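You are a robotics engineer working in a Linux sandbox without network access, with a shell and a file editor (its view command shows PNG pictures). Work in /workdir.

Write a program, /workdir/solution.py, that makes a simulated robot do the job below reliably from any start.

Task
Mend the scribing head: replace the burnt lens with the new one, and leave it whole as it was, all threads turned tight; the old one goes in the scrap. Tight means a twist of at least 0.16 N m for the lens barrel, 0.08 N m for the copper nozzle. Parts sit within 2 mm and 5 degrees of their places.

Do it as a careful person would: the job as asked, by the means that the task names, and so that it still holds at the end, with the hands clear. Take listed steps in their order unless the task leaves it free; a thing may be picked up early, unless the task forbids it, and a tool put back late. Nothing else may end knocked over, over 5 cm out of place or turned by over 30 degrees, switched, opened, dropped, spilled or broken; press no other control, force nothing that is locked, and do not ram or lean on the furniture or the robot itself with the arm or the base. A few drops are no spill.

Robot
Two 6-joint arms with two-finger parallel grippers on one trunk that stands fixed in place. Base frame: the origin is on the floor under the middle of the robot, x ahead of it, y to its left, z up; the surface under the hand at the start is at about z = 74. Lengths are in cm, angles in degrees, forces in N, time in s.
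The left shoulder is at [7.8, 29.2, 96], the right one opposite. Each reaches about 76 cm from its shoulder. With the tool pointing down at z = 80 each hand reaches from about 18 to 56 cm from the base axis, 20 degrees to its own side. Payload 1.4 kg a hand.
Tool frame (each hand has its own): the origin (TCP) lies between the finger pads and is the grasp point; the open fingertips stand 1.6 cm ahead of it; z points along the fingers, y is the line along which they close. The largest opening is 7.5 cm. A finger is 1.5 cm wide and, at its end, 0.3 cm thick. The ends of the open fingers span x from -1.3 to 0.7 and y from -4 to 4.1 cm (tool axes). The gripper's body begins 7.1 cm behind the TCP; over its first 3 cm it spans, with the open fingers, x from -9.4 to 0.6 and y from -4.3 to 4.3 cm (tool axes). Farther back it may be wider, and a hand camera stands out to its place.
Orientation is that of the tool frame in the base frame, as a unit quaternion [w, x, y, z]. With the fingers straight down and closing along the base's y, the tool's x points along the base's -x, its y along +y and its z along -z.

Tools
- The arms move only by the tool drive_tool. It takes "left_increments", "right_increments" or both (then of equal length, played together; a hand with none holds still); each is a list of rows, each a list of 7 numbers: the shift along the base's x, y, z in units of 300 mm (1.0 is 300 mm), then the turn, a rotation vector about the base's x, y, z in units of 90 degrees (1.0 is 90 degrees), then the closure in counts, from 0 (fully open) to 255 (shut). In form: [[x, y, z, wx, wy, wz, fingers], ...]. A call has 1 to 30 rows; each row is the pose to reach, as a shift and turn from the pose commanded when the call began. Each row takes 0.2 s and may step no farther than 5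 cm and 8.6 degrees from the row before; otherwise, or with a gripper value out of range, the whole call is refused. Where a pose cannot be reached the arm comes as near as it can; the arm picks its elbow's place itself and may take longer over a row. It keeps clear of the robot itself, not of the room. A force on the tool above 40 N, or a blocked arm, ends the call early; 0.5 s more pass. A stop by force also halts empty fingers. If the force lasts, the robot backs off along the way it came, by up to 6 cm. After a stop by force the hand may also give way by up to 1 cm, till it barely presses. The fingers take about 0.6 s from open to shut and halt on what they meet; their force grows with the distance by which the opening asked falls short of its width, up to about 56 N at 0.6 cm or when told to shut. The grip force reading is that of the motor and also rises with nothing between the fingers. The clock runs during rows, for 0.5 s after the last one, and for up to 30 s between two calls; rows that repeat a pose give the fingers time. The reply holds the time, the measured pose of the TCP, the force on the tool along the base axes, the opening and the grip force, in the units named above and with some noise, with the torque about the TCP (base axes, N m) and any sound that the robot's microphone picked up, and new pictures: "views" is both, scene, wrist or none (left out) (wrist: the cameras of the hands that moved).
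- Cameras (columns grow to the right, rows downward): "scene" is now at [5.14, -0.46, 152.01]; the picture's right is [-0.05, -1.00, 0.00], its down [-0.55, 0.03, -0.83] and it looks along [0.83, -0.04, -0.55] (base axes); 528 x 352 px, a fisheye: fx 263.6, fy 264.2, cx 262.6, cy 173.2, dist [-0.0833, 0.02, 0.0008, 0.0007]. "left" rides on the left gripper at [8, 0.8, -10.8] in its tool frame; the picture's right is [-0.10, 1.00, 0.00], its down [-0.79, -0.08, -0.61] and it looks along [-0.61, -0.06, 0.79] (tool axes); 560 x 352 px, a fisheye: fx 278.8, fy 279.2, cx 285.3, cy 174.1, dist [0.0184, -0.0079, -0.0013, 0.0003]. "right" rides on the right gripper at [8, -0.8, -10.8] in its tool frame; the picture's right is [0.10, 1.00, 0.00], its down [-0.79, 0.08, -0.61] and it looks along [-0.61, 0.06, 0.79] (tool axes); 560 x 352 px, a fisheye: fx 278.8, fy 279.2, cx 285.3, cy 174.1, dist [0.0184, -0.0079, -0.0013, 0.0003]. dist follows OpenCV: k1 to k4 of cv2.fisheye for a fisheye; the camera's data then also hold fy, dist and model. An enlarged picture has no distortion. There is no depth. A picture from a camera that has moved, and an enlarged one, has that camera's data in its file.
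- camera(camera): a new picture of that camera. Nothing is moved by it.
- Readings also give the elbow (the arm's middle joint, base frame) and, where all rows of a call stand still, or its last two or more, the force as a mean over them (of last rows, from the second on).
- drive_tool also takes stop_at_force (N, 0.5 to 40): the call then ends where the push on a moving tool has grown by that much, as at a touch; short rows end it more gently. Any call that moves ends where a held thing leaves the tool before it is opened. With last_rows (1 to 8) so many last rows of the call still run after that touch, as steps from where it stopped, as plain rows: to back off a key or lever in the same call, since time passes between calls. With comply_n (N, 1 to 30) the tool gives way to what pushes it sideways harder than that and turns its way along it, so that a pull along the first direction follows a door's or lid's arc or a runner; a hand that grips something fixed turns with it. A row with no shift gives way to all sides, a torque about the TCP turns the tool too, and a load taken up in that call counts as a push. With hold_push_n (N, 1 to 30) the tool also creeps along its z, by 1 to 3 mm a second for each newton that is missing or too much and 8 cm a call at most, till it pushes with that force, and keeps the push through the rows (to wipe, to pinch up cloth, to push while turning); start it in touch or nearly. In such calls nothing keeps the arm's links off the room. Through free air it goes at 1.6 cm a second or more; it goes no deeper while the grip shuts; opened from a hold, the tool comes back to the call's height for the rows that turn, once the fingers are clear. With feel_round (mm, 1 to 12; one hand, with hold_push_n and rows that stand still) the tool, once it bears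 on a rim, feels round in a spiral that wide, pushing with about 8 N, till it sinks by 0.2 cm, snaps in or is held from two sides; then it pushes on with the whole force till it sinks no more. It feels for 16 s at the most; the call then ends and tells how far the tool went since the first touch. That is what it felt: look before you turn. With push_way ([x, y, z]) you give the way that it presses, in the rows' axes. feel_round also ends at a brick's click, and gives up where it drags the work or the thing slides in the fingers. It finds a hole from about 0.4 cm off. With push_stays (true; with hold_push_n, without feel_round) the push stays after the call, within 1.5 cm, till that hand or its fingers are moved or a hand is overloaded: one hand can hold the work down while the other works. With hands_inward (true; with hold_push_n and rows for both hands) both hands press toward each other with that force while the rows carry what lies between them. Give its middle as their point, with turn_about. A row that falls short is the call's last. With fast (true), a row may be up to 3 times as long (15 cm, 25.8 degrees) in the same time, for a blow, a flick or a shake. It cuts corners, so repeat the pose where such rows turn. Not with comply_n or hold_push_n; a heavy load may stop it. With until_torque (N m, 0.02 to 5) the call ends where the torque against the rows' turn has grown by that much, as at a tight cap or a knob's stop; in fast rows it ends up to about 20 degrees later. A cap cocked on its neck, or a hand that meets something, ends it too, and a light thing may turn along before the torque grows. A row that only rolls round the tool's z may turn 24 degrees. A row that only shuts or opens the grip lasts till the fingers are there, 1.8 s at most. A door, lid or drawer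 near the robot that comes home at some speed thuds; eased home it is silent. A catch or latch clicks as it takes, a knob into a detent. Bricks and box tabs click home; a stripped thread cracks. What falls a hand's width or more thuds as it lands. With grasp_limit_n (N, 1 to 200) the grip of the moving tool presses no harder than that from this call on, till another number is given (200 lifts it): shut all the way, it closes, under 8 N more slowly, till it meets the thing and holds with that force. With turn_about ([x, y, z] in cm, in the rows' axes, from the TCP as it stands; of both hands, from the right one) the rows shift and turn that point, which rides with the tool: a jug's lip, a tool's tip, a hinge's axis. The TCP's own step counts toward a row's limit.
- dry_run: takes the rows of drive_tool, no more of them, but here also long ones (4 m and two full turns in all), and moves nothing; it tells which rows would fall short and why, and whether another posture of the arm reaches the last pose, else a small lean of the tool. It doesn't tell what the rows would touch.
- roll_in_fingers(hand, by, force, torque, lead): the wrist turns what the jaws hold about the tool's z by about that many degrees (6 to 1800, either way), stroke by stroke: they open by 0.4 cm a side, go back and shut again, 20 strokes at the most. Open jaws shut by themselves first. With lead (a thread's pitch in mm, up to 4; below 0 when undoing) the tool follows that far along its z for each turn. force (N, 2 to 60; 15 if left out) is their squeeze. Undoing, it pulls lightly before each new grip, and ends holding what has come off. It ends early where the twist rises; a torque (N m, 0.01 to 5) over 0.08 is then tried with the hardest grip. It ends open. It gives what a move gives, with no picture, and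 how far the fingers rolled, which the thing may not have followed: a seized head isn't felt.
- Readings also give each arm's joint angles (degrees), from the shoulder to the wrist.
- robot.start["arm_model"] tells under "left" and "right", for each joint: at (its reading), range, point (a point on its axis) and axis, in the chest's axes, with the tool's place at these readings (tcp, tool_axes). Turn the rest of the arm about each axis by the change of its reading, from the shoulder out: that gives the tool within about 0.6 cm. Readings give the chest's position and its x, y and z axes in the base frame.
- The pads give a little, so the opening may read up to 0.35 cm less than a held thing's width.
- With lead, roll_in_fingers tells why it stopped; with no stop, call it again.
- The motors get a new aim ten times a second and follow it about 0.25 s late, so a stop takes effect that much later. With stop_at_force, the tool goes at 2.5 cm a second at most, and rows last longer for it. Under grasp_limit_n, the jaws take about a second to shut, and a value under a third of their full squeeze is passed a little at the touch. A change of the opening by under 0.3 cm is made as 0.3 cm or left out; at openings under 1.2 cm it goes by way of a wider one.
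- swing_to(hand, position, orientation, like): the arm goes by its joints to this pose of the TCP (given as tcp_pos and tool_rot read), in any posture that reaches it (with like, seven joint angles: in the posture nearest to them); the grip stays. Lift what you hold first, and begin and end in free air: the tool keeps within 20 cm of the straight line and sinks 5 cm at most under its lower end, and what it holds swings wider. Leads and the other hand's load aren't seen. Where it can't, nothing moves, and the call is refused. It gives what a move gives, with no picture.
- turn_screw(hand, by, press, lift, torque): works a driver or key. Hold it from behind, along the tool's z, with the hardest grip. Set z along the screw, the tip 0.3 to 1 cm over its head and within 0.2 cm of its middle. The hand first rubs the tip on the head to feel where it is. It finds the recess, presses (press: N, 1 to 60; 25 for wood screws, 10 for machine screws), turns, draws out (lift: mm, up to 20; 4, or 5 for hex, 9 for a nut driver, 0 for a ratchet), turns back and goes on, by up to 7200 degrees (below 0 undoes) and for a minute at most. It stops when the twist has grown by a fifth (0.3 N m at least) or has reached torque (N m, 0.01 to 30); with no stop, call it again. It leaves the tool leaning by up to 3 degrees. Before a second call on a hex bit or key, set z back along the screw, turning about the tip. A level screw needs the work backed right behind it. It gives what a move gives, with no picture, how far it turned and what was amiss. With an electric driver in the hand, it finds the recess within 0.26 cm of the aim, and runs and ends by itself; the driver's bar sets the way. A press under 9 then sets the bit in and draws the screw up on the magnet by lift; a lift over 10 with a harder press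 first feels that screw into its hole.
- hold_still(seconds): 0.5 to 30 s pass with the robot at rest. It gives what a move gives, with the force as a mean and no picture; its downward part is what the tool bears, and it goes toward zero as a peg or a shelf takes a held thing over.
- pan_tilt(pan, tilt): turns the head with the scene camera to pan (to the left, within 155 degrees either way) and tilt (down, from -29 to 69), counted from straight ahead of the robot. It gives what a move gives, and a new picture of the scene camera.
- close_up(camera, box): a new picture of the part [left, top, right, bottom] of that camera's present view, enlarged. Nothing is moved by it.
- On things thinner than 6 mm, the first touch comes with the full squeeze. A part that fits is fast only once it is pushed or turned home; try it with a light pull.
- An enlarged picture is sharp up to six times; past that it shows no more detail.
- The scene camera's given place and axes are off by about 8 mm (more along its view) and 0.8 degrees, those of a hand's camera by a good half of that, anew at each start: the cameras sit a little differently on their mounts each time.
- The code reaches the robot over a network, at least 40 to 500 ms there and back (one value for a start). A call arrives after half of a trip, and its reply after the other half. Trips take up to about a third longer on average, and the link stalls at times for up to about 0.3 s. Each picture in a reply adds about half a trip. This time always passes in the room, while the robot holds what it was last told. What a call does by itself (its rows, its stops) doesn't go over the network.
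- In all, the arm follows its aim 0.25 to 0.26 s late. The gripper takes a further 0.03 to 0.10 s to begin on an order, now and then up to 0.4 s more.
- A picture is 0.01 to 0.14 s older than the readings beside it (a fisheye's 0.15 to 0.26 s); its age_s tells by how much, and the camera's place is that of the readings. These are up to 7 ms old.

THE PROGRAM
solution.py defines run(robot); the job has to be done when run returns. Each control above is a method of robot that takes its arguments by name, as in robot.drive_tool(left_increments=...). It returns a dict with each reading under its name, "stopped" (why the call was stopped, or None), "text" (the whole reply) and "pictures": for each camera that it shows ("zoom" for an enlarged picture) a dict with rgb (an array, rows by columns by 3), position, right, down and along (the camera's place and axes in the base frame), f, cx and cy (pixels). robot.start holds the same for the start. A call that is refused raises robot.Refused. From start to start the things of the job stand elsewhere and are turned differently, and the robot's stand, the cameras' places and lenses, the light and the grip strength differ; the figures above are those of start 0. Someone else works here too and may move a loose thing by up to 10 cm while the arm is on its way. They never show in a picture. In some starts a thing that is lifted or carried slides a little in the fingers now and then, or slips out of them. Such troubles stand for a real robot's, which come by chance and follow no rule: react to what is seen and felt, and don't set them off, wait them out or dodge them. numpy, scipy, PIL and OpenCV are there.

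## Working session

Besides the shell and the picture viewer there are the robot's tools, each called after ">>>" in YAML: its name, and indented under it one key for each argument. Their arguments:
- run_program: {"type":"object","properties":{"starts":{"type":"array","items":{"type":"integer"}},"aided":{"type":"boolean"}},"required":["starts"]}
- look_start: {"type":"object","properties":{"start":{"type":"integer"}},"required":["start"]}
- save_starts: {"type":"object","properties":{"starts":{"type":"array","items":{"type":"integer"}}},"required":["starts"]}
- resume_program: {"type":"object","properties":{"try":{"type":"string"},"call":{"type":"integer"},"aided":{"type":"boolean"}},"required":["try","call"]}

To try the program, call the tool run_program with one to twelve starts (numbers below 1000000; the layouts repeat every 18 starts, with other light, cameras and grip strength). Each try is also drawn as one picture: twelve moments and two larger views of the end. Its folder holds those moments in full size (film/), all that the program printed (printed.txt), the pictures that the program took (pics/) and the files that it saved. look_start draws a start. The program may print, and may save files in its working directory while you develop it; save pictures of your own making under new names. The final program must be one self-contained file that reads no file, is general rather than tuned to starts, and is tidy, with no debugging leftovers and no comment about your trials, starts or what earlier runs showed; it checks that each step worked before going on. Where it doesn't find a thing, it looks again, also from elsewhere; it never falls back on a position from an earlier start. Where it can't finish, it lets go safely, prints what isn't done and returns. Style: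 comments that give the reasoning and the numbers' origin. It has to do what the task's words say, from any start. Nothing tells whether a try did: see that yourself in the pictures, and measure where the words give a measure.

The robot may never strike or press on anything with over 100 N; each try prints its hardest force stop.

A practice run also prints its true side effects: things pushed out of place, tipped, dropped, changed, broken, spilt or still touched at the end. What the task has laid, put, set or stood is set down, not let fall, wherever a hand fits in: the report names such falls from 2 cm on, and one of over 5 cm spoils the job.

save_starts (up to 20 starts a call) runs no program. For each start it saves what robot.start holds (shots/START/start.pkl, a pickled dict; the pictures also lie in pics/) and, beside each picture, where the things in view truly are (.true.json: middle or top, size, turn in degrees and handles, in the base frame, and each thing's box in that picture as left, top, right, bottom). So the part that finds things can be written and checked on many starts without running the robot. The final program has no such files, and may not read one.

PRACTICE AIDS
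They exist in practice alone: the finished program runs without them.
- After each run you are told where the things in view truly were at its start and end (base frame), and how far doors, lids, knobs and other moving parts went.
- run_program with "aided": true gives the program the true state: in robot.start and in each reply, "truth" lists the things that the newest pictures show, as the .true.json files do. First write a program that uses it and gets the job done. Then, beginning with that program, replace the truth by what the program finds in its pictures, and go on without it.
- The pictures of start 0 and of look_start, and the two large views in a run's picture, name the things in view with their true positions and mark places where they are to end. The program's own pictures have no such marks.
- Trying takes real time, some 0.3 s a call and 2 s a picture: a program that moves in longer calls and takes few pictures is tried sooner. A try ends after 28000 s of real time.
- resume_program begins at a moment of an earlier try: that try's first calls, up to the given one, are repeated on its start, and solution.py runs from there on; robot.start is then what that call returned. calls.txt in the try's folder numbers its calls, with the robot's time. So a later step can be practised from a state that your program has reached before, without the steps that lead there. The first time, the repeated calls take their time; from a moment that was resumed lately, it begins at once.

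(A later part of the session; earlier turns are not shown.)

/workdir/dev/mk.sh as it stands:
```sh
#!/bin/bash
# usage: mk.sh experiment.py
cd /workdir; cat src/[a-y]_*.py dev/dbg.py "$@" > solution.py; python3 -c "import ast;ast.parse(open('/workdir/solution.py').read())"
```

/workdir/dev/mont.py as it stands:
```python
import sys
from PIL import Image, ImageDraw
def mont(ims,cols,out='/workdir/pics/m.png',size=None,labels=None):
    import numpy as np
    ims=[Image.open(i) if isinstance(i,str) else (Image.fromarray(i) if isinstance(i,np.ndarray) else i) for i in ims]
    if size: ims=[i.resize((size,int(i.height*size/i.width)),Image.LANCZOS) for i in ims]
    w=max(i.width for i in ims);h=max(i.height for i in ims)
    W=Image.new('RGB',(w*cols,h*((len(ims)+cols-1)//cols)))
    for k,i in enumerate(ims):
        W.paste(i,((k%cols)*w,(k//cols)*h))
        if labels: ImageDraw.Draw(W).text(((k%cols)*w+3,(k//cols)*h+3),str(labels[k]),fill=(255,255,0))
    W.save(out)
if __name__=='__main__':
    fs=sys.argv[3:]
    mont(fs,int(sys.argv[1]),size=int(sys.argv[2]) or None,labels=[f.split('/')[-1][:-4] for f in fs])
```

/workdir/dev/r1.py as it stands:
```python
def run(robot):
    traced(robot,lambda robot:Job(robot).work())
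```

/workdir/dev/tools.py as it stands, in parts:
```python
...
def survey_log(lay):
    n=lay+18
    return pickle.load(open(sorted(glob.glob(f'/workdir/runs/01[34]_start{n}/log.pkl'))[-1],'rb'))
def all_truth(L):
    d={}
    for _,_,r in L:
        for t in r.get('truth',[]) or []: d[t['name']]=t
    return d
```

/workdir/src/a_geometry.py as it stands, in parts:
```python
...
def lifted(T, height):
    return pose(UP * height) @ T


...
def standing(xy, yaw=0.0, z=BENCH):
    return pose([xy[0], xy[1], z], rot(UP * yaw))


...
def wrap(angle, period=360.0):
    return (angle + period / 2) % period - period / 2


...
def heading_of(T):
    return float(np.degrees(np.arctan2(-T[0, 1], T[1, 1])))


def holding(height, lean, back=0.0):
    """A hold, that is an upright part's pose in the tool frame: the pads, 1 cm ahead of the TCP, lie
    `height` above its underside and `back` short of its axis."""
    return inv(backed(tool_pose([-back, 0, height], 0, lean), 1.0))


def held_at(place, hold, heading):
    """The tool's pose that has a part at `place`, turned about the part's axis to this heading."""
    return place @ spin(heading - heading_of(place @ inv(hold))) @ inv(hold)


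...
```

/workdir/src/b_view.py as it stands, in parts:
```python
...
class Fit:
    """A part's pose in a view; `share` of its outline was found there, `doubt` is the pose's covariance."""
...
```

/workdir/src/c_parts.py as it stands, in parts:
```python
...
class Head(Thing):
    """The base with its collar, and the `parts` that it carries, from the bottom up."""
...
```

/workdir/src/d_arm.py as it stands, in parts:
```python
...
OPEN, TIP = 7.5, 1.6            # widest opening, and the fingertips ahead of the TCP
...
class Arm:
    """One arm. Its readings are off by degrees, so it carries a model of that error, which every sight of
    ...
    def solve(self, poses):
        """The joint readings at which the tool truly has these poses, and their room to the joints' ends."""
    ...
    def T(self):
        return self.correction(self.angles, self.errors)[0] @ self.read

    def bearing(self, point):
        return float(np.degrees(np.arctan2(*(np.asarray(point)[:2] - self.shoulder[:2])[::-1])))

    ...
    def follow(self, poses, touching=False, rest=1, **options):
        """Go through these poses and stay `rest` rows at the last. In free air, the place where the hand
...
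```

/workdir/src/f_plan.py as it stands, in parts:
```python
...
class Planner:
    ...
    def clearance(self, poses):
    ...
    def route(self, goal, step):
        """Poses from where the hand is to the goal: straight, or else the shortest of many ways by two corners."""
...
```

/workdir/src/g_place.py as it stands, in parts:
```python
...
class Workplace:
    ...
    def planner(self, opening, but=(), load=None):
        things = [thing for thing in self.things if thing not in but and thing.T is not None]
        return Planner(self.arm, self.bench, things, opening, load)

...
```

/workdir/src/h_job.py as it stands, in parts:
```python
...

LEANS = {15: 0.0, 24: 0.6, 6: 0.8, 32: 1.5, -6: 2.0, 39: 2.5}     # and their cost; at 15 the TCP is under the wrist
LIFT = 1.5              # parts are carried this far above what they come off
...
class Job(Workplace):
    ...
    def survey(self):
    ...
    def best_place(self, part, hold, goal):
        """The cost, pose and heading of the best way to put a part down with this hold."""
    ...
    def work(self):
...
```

```bash
cd /workdir/dev; cat > mock.py <<'E'
from tools import *
import time, os
CACHE='/workdir/dev/bench.pkl'
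class MockRobot:
    class Refused(Exception): pass
    def __init__(s,start): s.start=start; s.rows=0; s.calls=0
def mock_send(arm,rows,**o):
    arm.robot.rows+=len(rows); arm.robot.calls+=1
    stopped=None
    if o.get('until_torque'):
        j=arm.robot.job
        if j.undone<210: rows=rows[:len(rows)//2+1]; stopped='torque'
    arm.read=arm.command=rows[-1]; arm.angles=arm.solve([rows[-1]])[0][0]
    arm.opening=arm.load.width if arm.load else OPEN*(1-arm.closure/255); arm.moment=np.array([0,0,1.0]); return stopped
def mock_squeeze(arm,force,width): arm.closure=int(255*(1-width/OPEN)); arm.opening=width; return True
Arm.send=mock_send; Arm.squeeze=mock_squeeze; Arm.find_fingers=lambda s:True; Arm.learn=lambda s,v,f,st:f.T
Arm.glance=lambda s:None
refine=lambda v,o,T,*a,**k:Fit(T,1.0)
Head.guess=lambda s,v,T,*a:T
class MJob(Job):
    def look(s,*t,**k):
        s.robot.looks=getattr(s.robot,'looks',0)+1
        if s.arm.load: s.arm.load.T=s.arm.T@s.arm.load.hold
    def fit(s,view,thing,*a,**k): return True
    def scene_views(s): return iter([])
    def scan(s,views,things,slack):
        for t in things: t.T=s.true[t.name]
        return []
    def off_seat(s,part): s.look(); return np.zeros(3),0.0
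    def travel(s,goal):
        a=s.arm; t0=time.time(); p=s.planner(a.opening,load=a.load); r=p.route(goal,2.0 if a.load else 3.0)
        s.trace.append(f"{(a.load.name[:3] if a.load else '')}({goal[0,3]:.0f},{goal[1,3]:.0f},{goal[2,3]:.0f} h{wrap(heading_of(goal)-a.bearing(goal[:3,3])):.0f} l{np.degrees(np.arcsin(goal[2,0])):.0f} n{len(r)}"+(f" {time.time()-t0:.1f}s" if time.time()-t0>1 else '')+")")
        a.follow(r)
def setup(lay,move=None):
    L=survey_log(lay); t=all_truth(L); r=MockRobot(L[0][2])
    r.pan_tilt=lambda **k:[x for n,_,x in L if n=='pan_tilt'][0]
    j=MJob(r); r.job=j; j.trace=[]
    j.true={k:standing(t[n]['centre'],t[n]['yaw']) for k,n in (('head','scribing head'),('new lens','lens'),('scrap tray','scrap tray'))}
    return j
if __name__=='__main__':
    import traceback
    for lay in map(int,sys.argv[2:]):
        j=setup(lay); t0=time.time()
        try: j.work(); res='ok'
        except Trouble as e: res='TROUBLE '+str(e)+' '+' < '.join(f.name for f in traceback.extract_tb(e.__traceback__)[::-1])
        print(lay,j.arm.side,res,f'{time.time()-t0:.0f}s rows {j.robot.rows} calls {j.robot.calls} looks {j.robot.looks}',' '.join(j.trace) if sys.argv[1]=='v' or res!='ok' else '',flush=True)
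E
export OMP_NUM_THREADS=1; python3 mock.py v 0 4 9 & python3 mock.py q 1 2 3 5 6 7 8 10 11 12 13 14 15 16 17; wait
```

```text
Traceback (most recent call last):
  File "/workdir/dev/mock.py", line 44, in <module>
    try: j.work(); res='ok'
         ~~~~~~^^
  File "/workdir/src/h_job.py", line 353, in work
    self.survey()
    ~~~~~~~~~~~^^
  File "/workdir/src/h_job.py", line 27, in survey
    self.calibrate(self.head)
    ~~~~~~~~~~~~~~^^^^^^^^^^^
  File "/workdir/src/g_place.py", line 144, in calibrate
    fit = refine(view, head.visible, guess, [2, 2, 2, 5, 5, 5], 0.4)
  File "/workdir/src/b_view.py", line 167, in refine
    reach = max(3.0, reach * view.scale(T[:3, 3]))
                             ^^^^^^^^^^
AttributeError: 'NoneType' object has no attribute 'scale'
Traceback (most recent call last):
  File "/workdir/dev/mock.py", line 44, in <module>
    try: j.work(); res='ok'
         ~~~~~~^^
  File "/workdir/src/h_job.py", line 353, in work
    self.survey()
    ~~~~~~~~~~~^^
  File "/workdir/src/h_job.py", line 27, in survey
    self.calibrate(self.head)
    ~~~~~~~~~~~~~~^^^^^^^^^^^
  File "/workdir/src/g_place.py", line 144, in calibrate
    fit = refine(view, head.visible, guess, [2, 2, 2, 5, 5, 5], 0.4)
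  File "/workdir/src/b_view.py", line 167, in refine
    reach = max(3.0, reach * view.scale(T[:3, 3]))
                             ^^^^^^^^^^
AttributeError: 'NoneType' object has no attribute 'scale'
```

```bash
cd /workdir/dev; sed -i 's/^refine=lambda/import tools\ntools.refine=lambda/' mock.py; export OMP_NUM_THREADS=1; python3 mock.py v 0 4 9 > /tmp/m1.txt 2>&1 & python3 mock.py q 1 2 3 5 6 7 8 10 11 12 13 14 15 16 17; wait; cat /tmp/m1.txt
```

```text
1 right ok 11s rows 985 calls 147 looks 56 
2 right ok 9s rows 972 calls 147 looks 56 
3 right ok 11s rows 960 calls 147 looks 56 
5 left ok 11s rows 944 calls 151 looks 57 
6 left ok 9s rows 964 calls 155 looks 58 
7 left ok 12s rows 934 calls 151 looks 57 
8 right ok 16s rows 988 calls 147 looks 56 
10 right ok 14s rows 986 calls 147 looks 56 
11 right ok 13s rows 984 calls 147 looks 56 
12 right ok 10s rows 968 calls 147 looks 56 
13 left ok 11s rows 932 calls 151 looks 57 
14 right ok 12s rows 959 calls 147 looks 56 
15 right ok 13s rows 973 calls 147 looks 56 
16 right ok 11s rows 982 calls 147 looks 56 
17 right ok 11s rows 963 calls 147 looks 56 
0 left ok 10s rows 957 calls 155 looks 58 (41,7,92 h0 l-15 n12) (40,0,92 h64 l-15 n8) (47,10,92 h-64 l-15 n15) (41,7,92 h0 l-0 n9) (48,5,92 h-75 l-15 n11) (45,4,93 h0 l-15 n3) bar(35,-3,81 h-0 l-15 n13) (45,4,89 h0 l-15 n5) rin(37,11,78 h-0 l-15 n11) (46,3,85 h0 l-15 n5) bur(48,22,80 h-0 l-15 n14) (46,-6,80 h-8 l-24 n13) new(46,3,83 h-0 l-24 n10) (35,12,83 h0 l-15 n5) rin(47,3,84 h-0 l-15 n11) (33,-1,88 h0 l-15 n5) bar(47,3,91 h-0 l-15 n13) (45,1,93 h75 l-15 n10) (46,2,93 h65 l-15 n11) (29,38,101 h0 l-0 n14)
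4 right ok 11s rows 1018 calls 147 looks 56 (22,-24,92 h34 l-15 n16) (29,-26,92 h98 l-15 n8) (22,-13,92 h-98 l-15 n26) (20,-19,92 h-33 l-0 n9) (26,-16,92 h-110 l-15 n12) (24,-19,93 h-27 l-15 n1) bar(32,-7,81 h-8 l-15 n13) (25,-20,89 h26 l-15 n5) rin(32,-33,78 h-24 l-15 n19) (26,-20,85 h42 l-15 n13) bur(34,8,80 h0 l-15 n19) (41,-17,80 h0 l-15 n13) new(26,-19,83 h40 l-15 n13) (31,-32,83 h-26 l-15 n13) rin(26,-19,84 h24 l-15 n19) (30,-8,88 h-9 l-15 n5) bar(26,-19,91 h-24 l-15 n13) (28,-21,93 h110 l-15 n22) (27,-20,93 h107 l-15 n21) (29,-38,101 h0 l-0 n21)
9 right TROUBLE the new lens is out of reach choose < reach_for < pick < carry < work < <module> 5s rows 506 calls 75 looks 28 (42,-13,92 h0 l-15 n11) (49,-17,92 h72 l-15 n9) (43,-5,92 h-72 l-15 n17) (43,-13,92 h0 l-0 n10) (47,-7,92 h-83 l-15 n12) (47,-11,93 h0 l-15 n4) bar(57,-20,81 h0 l-15 n13) (47,-10,89 h0 l-15 n5) rin(27,12,78 h0 l-15 n20) (48,-10,85 h0 l-15 n11) bur(39,6,80 h0 l-15 n14)
```

```bash
cd /workdir/dev; cat > m2.py <<'E'
from mock import *
j=setup(9); j.survey(); j.head.parts=[]
p=j.planner(6.1,but=[j.new])
for lean in (24,32,39,42,45):
    hold=holding(1.25,lean); hs=j.arm.bearing(j.new.T[:3,3])+np.array([-24,-16,-8,0,8,16,24])
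    g=[held_at(j.new.T,hold,h) for h in hs]
    print(lean,'room',j.arm.solve(g)[1].round(),j.arm.solve([lifted(T,2) for T in g])[1].round(),'clear',p.clearance(g).round(1),'place',j.best_place(j.new,hold,j.head)[0], j.arm.solve(g)[0][3])
E
python3 m2.py
```

```text
24 room [-90. -90. -90. -90. -90. -90. -90.] [-90. -90. -90. -90. -90. -90. -90.] clear [2.4 2.1 2.4 2.4 2.4 2.4 2.4] place 0.0 [19.43 76.19 34.49 42.38 90.   -0.  ]
32 room [-90. -90. -90. -90. -90. -90. -90.] [-90. -90. -90. -90. -90. -90. -90.] clear [1.2 1.1 1.2 1.2 2.5 2.5 2.5] place 0.0 [19.43 80.41 27.66 39.01 90.   -0.  ]
39 room [-90. -90. -90. -90. -90. -90. -90.] [-90. -90. -90. -90. -90. -90. -90.] clear [-0.3 -0.6 -0.6  0.8  2.6  2.6  2.6] place 0.0 [19.43 88.44 13.8  38.45 90.   -0.  ]
42 room [-90.   4.  10.  12.  10.   4. -90.] [-90.   3.   9.  11.   9.   3. -90.] clear [-0.5 -1.3 -0.8  0.7  1.9  2.7  2.7] place 0.0 [19.43 78.42 35.67 23.92 90.   -0.  ]
45 room [10. 17. 21. 22. 21. 17. 10.] [ 9. 17. 21. 22. 21. 17.  9.] clear [-0.6 -1.4 -0.9  0.6  1.1  2.7  2.7] place 0.0 [19.43 74.1  46.21 14.69 90.   -0.  ]
```

```bash
cd /workdir; sed -i 's/39: 2.5}/39: 2.5, 45: 3.0}/' src/h_job.py; dev/mk.sh dev/trace.py dev/r1.py
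```

```text
(no output)
```

>>> run_program:
  starts: [2,18,22,23]
  aided: true

```text
start 2: the program ran to its end; ended at 204 s after 122 calls; force stops 0; side effects: none; picture: runs/016_start2/film.png
truly, at the start (base frame, cm): scribing head middle [40.4, -15.5, 76.6], turned -141.0 degrees; lens middle [36.5, -33.1, 74.9], turned 148.0 degrees; lens barrel middle [40.4, -15.5, 82.7], turned -141.0 degrees; copper nozzle middle [40.4, -15.5, 87.5], turned -141.0 degrees; scrap top [42.3, 2.1, 74.4], turned 108.0 degrees; red hose plug middle [35.3, 36.8, 74.7], turned -180.0 degrees; green hose plug middle [31.1, 38.3, 74.7], turned -180.0 degrees; yellow hose plug middle [39.5, 38.3, 74.7], turned -180.0 degrees; lens coaster middle [43.5, -26.0, 74.3], turned -90.0 degrees; white hose plug middle [43.7, 36.8, 74.7], turned -180.0 degrees; blue hose plug middle [47.9, 38.3, 74.7], turned -180.0 degrees; leaflet middle [60.5, -12.2, 88.3], turned -94.0 degrees; scrap tray middle [42.3, 2.1, 75.1], turned -72.0 degrees
truly, at the end (base frame, cm): scribing head middle [40.3, -15.1, 76.6], turned -135.0 degrees; lens middle [36.5, -33.1, 74.9], turned 148.0 degrees; gas ring middle [30.3, -23.1, 77.7], turned -127.0 degrees; lens barrel middle [30.2, -7.3, 78.4], turned -51.0 degrees; copper nozzle middle [30.2, -7.3, 83.2], turned -51.0 degrees; burnt lens middle [42.5, 2.2, 75.3], turned -101.0 degrees; scrap top [42.3, 2.1, 74.4], turned 108.0 degrees; scrap tray middle [42.3, 2.1, 75.1], turned -72.0 degrees; leaflet middle [60.5, -12.2, 88.3], turned -94.0 degrees; green hose plug middle [31.1, 38.3, 74.7], turned -180.0 degrees; red hose plug middle [35.3, 36.8, 74.7], turned -180.0 degrees; lens coaster middle [43.5, -26.0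, 74.3], turned -90.0 degrees; yellow hose plug middle [39.5, 38.3, 74.7], turned -180.0 degrees; white hose plug middle [43.7, 36.8, 74.7], turned -180.0 degrees; blue hose plug middle [47.9, 38.3, 74.7], turned -180.0 degrees
612, in traced
    try: main(robot)
         ~~~~^^^^^^^
  File "solution.py", line 1617, in <lambda>
    traced(robot,lambda robot:Job(robot).work())
                              ~~~~~~~~~~~~~~~^^
  File "solution.py", line 1526, in work
    self.carry(self.burnt, self.tray)
    ~~~~~~~~~~^^^^^^^^^^^^^^^^^^^^^^^
  File "solution.py", line 1406, in carry
    self.set_down(part, goal)
    ~~~~~~~~~~~~~^^^^^^^^^^^^
  File "solution.py", line 1574, in g
    try: r=f(self,*a,**k)
           ~^^^^^^^^^^^^^
  File "solution.py", line 1345, in set_down
    raise Trouble(f"the {part.name} does not stand where it was set down")
<run_path>.Trouble: the burnt lens does not stand where it was set down

start 18: the program ran to its end; ended at 186 s after 113 calls; force stops 0; side effects: none; picture: runs/016_start18/film.png
truly, at the start (base frame, cm): scribing head middle [46.8, 2.8, 76.6], turned -51.0 degrees; lens middle [47.2, -7.5, 74.9], turned -57.0 degrees; lens barrel middle [46.8, 2.8, 82.7], turned -51.0 degrees; copper nozzle middle [46.8, 2.8, 87.5], turned -51.0 degrees; scrap top [48.6, 22.3, 74.4], turned 54.0 degrees; scrap tray middle [48.6, 22.3, 75.1], turned -126.0 degrees; lens coaster middle [48.5, -16.0, 74.3], turned -90.0 degrees; red hose plug middle [40.3, 46.8, 74.7], turned -180.0 degrees; green hose plug middle [36.1, 48.3, 74.7], turned -180.0 degrees; yellow hose plug middle [44.5, 48.3, 74.7], turned -180.0 degrees; leaflet middle [67.0, 1.0, 88.3], turned -90.0 degrees; white hose plug middle [48.7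, 46.8, 74.7], turned -180.0 degrees
truly, at the end (base frame, cm): scribing head middle [46.9, 1.5, 76.6], turned -35.0 degrees; lens middle [47.2, -7.5, 74.9], turned -57.0 degrees; spacer ring middle [35.0, -4.7, 76.3], turned -49.0 degrees; cover window middle [35.0, -4.7, 77.7], turned -49.0 degrees; gas ring middle [35.1, -4.7, 79.1], turned -49.0 degrees; lens barrel middle [34.9, 7.6, 78.4], turned 31.0 degrees; copper nozzle middle [34.9, 7.6, 83.2], turned 31.0 degrees; burnt lens middle [35.0, -4.7, 74.9], turned -49.0 degrees; scrap top [48.6, 22.3, 74.4], turned 54.0 degrees; lens coaster middle [48.5, -16.0, 74.3], turned -90.0 degrees; scrap tray middle [48.6, 22.3, 75.1], turned -126.0 degrees; leaflet middle [67.0, 1.0, 88.3], turned -90.0 degrees
ion.py", line 1612, in traced
    try: main(robot)
         ~~~~^^^^^^^
  File "solution.py", line 1617, in <lambda>
    traced(robot,lambda robot:Job(robot).work())
                              ~~~~~~~~~~~~~~~^^
  File "solution.py", line 1525, in work
    self.carry(self.rings, None)
    ~~~~~~~~~~^^^^^^^^^^^^^^^^^^
  File "solution.py", line 1406, in carry
    self.set_down(part, goal)
    ~~~~~~~~~~~~~^^^^^^^^^^^^
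  File "solution.py", line 1574, in g
    try: r=f(self,*a,**k)
           ~^^^^^^^^^^^^^
  File "solution.py", line 1345, in set_down
    raise Trouble(f"the {part.name} does not stand where it was set down")
<run_path>.Trouble: the rings does not stand where it was set down

start 22: the program ran to its end; ended at 193 s after 107 calls; force stops 0; side effects: none; picture: runs/016_start22/film.png
truly, at the start (base frame, cm): scribing head middle [26.5, -18.7, 76.6], turned -86.0 degrees; lens middle [42.3, -16.5, 74.9], turned -119.0 degrees; lens barrel middle [26.5, -18.7, 82.7], turned -86.0 degrees; copper nozzle middle [26.5, -18.7, 87.5], turned -86.0 degrees; scrap top [34.1, 7.9, 74.4], turned 85.0 degrees; red hose plug middle [30.3, 36.8, 74.7], turned -180.0 degrees; yellow hose plug middle [34.5, 38.3, 74.7], turned -180.0 degrees; green hose plug middle [26.1, 38.3, 74.7], turned -180.0 degrees; white hose plug middle [38.7, 36.8, 74.7], turned -180.0 degrees; blue hose plug middle [42.9, 38.3, 74.7], turned -180.0 degrees; lens coaster middle [38.5, -26.0, 74.3], turned -90.0 degrees; scrap tray middle [34.1, 7.9, 75.1], turned -95.0 degrees; leaflet middle [55.8, -13.0, 88.3], turned -91.0 degrees
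truly, at the end (base frame, cm): scribing head middle [26.8, -18.5, 76.6], turned -80.0 degrees; lens middle [42.3, -16.5, 74.9], turned -119.0 degrees; spacer ring middle [33.3, -32.2, 76.3], turned -156.0 degrees; cover window middle [33.3, -32.2, 77.7], turned -156.0 degrees; gas ring middle [33.3, -32.3, 79.1], turned -155.0 degrees; lens barrel middle [32.6, -6.6, 78.4], turned 20.0 degrees; copper nozzle middle [32.6, -6.6, 83.2], turned 20.0 degrees; burnt lens middle [33.3, -32.2, 74.9], turned -156.0 degrees; scrap top [34.1, 7.9, 74.4], turned 85.0 degrees; lens coaster middle [38.5, -26.0, 74.3], turned -90.0 degrees; green hose plug middle [26.1, 38.3, 74.7], turned -180.0 degrees; red hose plug middle [30.3, 36.8, 74.7], turned -180.0 degrees; yellow hose plug middle [34.5, 38.3, 74.7], turned -180.0 degrees; white hose plug middle [38.7, 36.8, 74.7], turned -180.0 degrees; leaflet middle [55.8, -13.0, 88.3], turned -91.0 degrees; scrap tray middle [34.1, 7.9, 75.1], turned -95.0 degrees
:
  File "solution.py", line 1612, in traced
    try: main(robot)
         ~~~~^^^^^^^
  File "solution.py", line 1617, in <lambda>
    traced(robot,lambda robot:Job(robot).work())
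                              ~~~~~~~~~~~~~~~^^
  File "solution.py", line 1526, in work
    self.carry(self.burnt, self.tray)
    ~~~~~~~~~~^^^^^^^^^^^^^^^^^^^^^^^
  File "solution.py", line 1402, in carry
    self.pick(part, goal)
    ~~~~~~~~~^^^^^^^^^^^^
  File "solution.py", line 1574, in g
    try: r=f(self,*a,**k)
           ~^^^^^^^^^^^^^
  File "solution.py", line 1296, in pick
    raise Trouble(f"the fingers did not shut on the {part.name}")
<run_path>.Trouble: the fingers did not shut on the burnt lens

start 23: the program ran to its end; ended at 310 s after 182 calls; force stops 0; side effects: none; picture: runs/016_start23/film.png
truly, at the start (base frame, cm): scribing head middle [29.6, 8.6, 76.6], turned -17.0 degrees; lens middle [32.1, 23.0, 74.9], turned -17.0 degrees; lens barrel middle [29.6, 8.6, 82.7], turned -17.0 degrees; copper nozzle middle [29.6, 8.6, 87.5], turned -17.0 degrees; scrap top [22.0, 39.6, 74.4], turned 131.0 degrees; scrap tray middle [22.0, 39.6, 75.1], turned -49.0 degrees; leaflet middle [51.5, 27.9, 88.3], turned -45.0 degrees; lens coaster middle [45.6, 8.8, 74.3], turned -45.0 degrees; white hose plug middle [1.4, 53.4, 74.7], turned -135.0 degrees; blue hose plug middle [3.3, 57.4, 74.7], turned -135.0 degrees; yellow hose plug middle [-2.6, 51.5, 74.7], turned -135.0 degrees
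truly, at the end (base frame, cm): scribing head middle [29.8, 8.4, 76.6], turned -13.0 degrees; lens middle [29.8, 8.4, 79.7], turned -27.0 degrees; spacer ring middle [29.8, 8.4, 81.1], turned -18.0 degrees; cover window middle [29.8, 8.4, 82.5], turned -18.0 degrees; gas ring middle [29.7, 8.5, 83.9], turned -15.0 degrees; lens barrel middle [35.2, 1.8, 78.4], turned 76.0 degrees; copper nozzle middle [35.2, 1.8, 83.2], turned 76.0 degrees; burnt lens middle [24.8, 39.4, 75.3], turned 119.0 degrees; scrap top [22.0, 39.6, 74.4], turned 131.0 degrees; lens coaster middle [45.6, 8.8, 74.3], turned -45.0 degrees; leaflet middle [51.5, 27.9, 88.3], turned -45.0 degrees; scrap tray middle [22.0, 39.6, 75.1], turned -49.0 degrees
in put_on
    self.travel(above(self.rise(part, head)))
    ~~~~~~~~~~~^^^^^^^^^^^^^^^^^^^^^^^^^^^^^^
  File "solution.py", line 1032, in travel
    stopped = arm.follow(self.planner(arm.opening, load=arm.load).route(goal, 2.0 if arm.load else 3.0))
  File "solution.py", line 1574, in g
    try: r=f(self,*a,**k)
           ~^^^^^^^^^^^^^
  File "solution.py", line 745, in follow
    stopped = self.send(rows + rows[-1:] * rest, **options)
  File "solution.py", line 1574, in g
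    try: r=f(self,*a,**k)
           ~^^^^^^^^^^^^^
  File "solution.py", line 731, in send
    raise Slipped(f"the {self.load.name} slipped out of the fingers")
<run_path>.Slipped: the barrel slipped out of the fingers
```

```bash
cd /workdir && ls && ls runs | tail -20 && wc -l src/*.py dev/*.py && cat dev/mk.sh dev/trace.py dev/r1.py dev/dbg.py
```

```text
dev
pics
runs
shots
solution.py
src
start0
013_start22
013_start23
013_start24
013_start25
013_start26
013_start27
013_start28
013_start29
014_start23
014_start30
014_start31
014_start32
014_start33
014_start34
014_start35
015_start18
016_start18
016_start2
016_start22
016_start23
   120 src/a_geometry.py
   216 src/b_view.py
   248 src/c_parts.py
   268 src/d_arm.py
    62 src/e_bench.py
    90 src/f_plan.py
   165 src/g_place.py
   365 src/h_job.py
    42 dev/ba1.py
    12 dev/ba2.py
    85 dev/ba3.py
    29 dev/cal1.py
    30 dev/dbg.py
    18 dev/e1.py
    24 dev/e2.py
    22 dev/e3.py
    65 dev/e4.py
    26 dev/e5.py
    52 dev/e6.py
    59 dev/e7.py
    11 dev/e8.py
    11 dev/e9.py
    41 dev/fing1.py
    54 dev/kin0.py
    56 dev/lib0.py
     7 dev/m2.py
    47 dev/mock.py
    15 dev/mont.py
     2 dev/r1.py
     8 dev/s1.py
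    11 dev/s2.py
    10 dev/s3.py
    16 dev/s4.py
    21 dev/s5.py
    26 dev/s6.py
    19 dev/t1.py
    15 dev/t2.py
    31 dev/t3.py
    13 dev/t4.py
    19 dev/t5.py
    15 dev/t6.py
    18 dev/t7.py
    77 dev/t8.py
    29 dev/tools.py
    51 dev/trace.py
    42 dev/vis0.py
  2663 total
#!/bin/bash
# usage: mk.sh experiment.py
cd /workdir; cat src/[a-y]_*.py dev/dbg.py "$@" > solution.py; python3 -c "import ast;ast.parse(open('/workdir/solution.py').read())"
# ---- development tracing
import functools, traceback
DBG=open('dbg.txt','w',buffering=1); DEPTH=[0]; SPY=[None]
def say(*a): print(f'{len(LOG)-1:4d}'+' '*(1+DEPTH[0]),*a,file=DBG)
def _nm(a): return ' '.join(x.name for x in a if hasattr(x,'name'))
def _wrap(cls,name,after=None,quiet=False):
    f=getattr(cls,name)
    def g(self,*a,**k):
        if not quiet: say(name,_nm(a),'t',SPY[0].last.get('clock')); DEPTH[0]+=1
        try: r=f(self,*a,**k)
        except Trouble as e:
            if not quiet: say('!!',e)
            raise
        finally:
            if not quiet: DEPTH[0]-=1
        if after: after(self,r,*a,**k)
        return r
    setattr(cls,name,g)
def _truth(job,*a,**k):
    say('  TRUE','; '.join(f"{n} {t['centre']} y{t['yaw']:.0f} t{t['tilt']}" for n,t in SPY[0].truth.items() if 'centre' in t and any(w in n for w in('head','lens','ring','window')) and 'coaster' not in n))
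_refine=refine; LASTFIT=[None]
def refine(*a,**k):
    LASTFIT[0]=_refine(*a,**k); return LASTFIT[0]
_fit=Workplace.fit; FITS=[]
def fit(self,view,thing,reach,*a,**k):
    T0=thing.T; r=_fit(self,view,thing,reach,*a,**k); f=LASTFIT[0]
    say('fit',thing.name,f'{f.share:.2f}','d',gap(f.T,T0),'at',f.T[:3,3])
    v=self.shaded(view,thing); FITS.append((len(LOG)-1,thing.name,f.share,v.T,thing.visible(v,f.T),f.T,T0,v.covers,[p.name for p in getattr(thing,'parts',[])],getattr(thing,'rim',0)))
    return r
Workplace.fit=fit
def _sent(arm,r,rows,**k):
    if r or 'short' in arm.reply['text'] or 'sound' in arm.reply['text'] or 'heard' in arm.reply['text']: say('TEXT',[l for l in arm.reply['text'].split('\n') if l and not l.startswith(('left_','right_','chest','head pan','clock','left joints','right joints'))])
_wrap(Arm,'send',_sent,True)
def _followed(arm,r,poses,**k):
    if k.get('touching'): say('touch lag',gap(arm.read,arm.command),'F',arm.force,'M',arm.moment[2],'hd',round(heading_of(arm.T),1),'z',arm.T[2,3].round(2))
    elif norm(gap(arm.T,poses[-1])[:3])>0.35: say('miss',gap(arm.T,poses[-1]))
_wrap(Arm,'follow',_followed,True)
_wrap(Arm,'squeeze',lambda arm,r,*a:say('squeeze',a,r,arm.opening),True)
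_wrap(Arm,'find_fingers',lambda arm,r:say('fingers',r,arm.mount_error),True)
_wrap(Arm,'learn',lambda arm,r,v,f,s:say('learn',f'{f.share:.2f}',s,'pred',gap(r,f.T),'at',r[:3,3],'trust',arm.trust),True)
_wrap(Planner,'route',lambda p,r,goal,step:say('route',len(r),'to',goal[:3,3],'hd',round(heading_of(goal)),'lean',round(angle_between(goal[:3,2],-UP)),'clear',p.clearance(r).min().round(1)),True)
_wrap(Job,'off_seat',lambda j,r,p:say('off',r),True)
_wrap(Workplace,'scan',lambda j,r,v,things,s:say('scan',[(t.name,None if t in r else t.T[:3,3].round(1).tolist()) for t in things]),True)
for _n in 'survey calibrate seek pick set_down put_on unscrew screw_on tighten_nozzle'.split():
    if hasattr(Job,_n): _wrap(Job,_n,None if _n in('seek','calibrate','pick') else _truth)
def traced(robot,main,**k):
    robot=SPY[0]=Spy(robot,**k)
    try: main(robot)
    except Exception: 
        print(traceback.format_exc()[-700:]); say(traceback.format_exc())
    finally: save(); pickle.dump(FITS,open('fits.pkl','wb'))
def run(robot):
    traced(robot,lambda robot:Job(robot).work())
# ---- development only
import pickle, time
np.set_printoptions(suppress=True, linewidth=200, precision=2)
LOG=[]
class Spy:
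    def __init__(s, robot, run=None, upto=0):
        import glob
        s._old=pickle.load(open(glob.glob(f'/workdir/runs/{run:03d}_*/log.pkl')[0],'rb'))[:upto+1] if run else []
        s._r=robot; s.start=s._old[0][2] if run else robot.start; s.Refused=robot.Refused; s.last=s.start; s.truth={}
        s._note('start',{},s.start)
    def _note(s,n,k,r):
        LOG.append((n,k,r)); s.last=r
        for t in r.get('truth',[]) or []: s.truth[t['name']]=t
    def __getattr__(s,n):
        f=getattr(s._r,n)
        def call(**k):
            if len(LOG)<len(s._old):
                assert s._old[len(LOG)][0]==n,(len(LOG),n,s._old[len(LOG)][0])
                r=s._old[len(LOG)][2]
            else: r=f(**k)
            s._note(n,k,r); return r
        return call
def save(): pickle.dump(LOG,open('log.pkl','wb'))
def show(arm,tag=''):
    r=arm.reply
    extra=[l for l in r['text'].split('\n') if l and not l.startswith(('left','right','chest','head pan','clock'))]
    print(f"[{len(LOG)-1}] {tag} t {r['clock']} T {arm.T[:3,3]} hd {heading_of(arm.T):.1f} lag {gap(arm.read,arm.command)} F {arm.force} M {arm.moment} open {arm.opening} g {r[arm.side+'_grip_force']} stop {r['stopped']} {extra or ''}")
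def tr(robot,*names):
    for k,t in robot.truth.items():
        if any(n in k for n in names) and 'centre' in t: print('     TRUE',k,t['centre'],t['size'],'yaw',t['yaw'],'tilt',t['tilt'],t['foot_top_z'])
```

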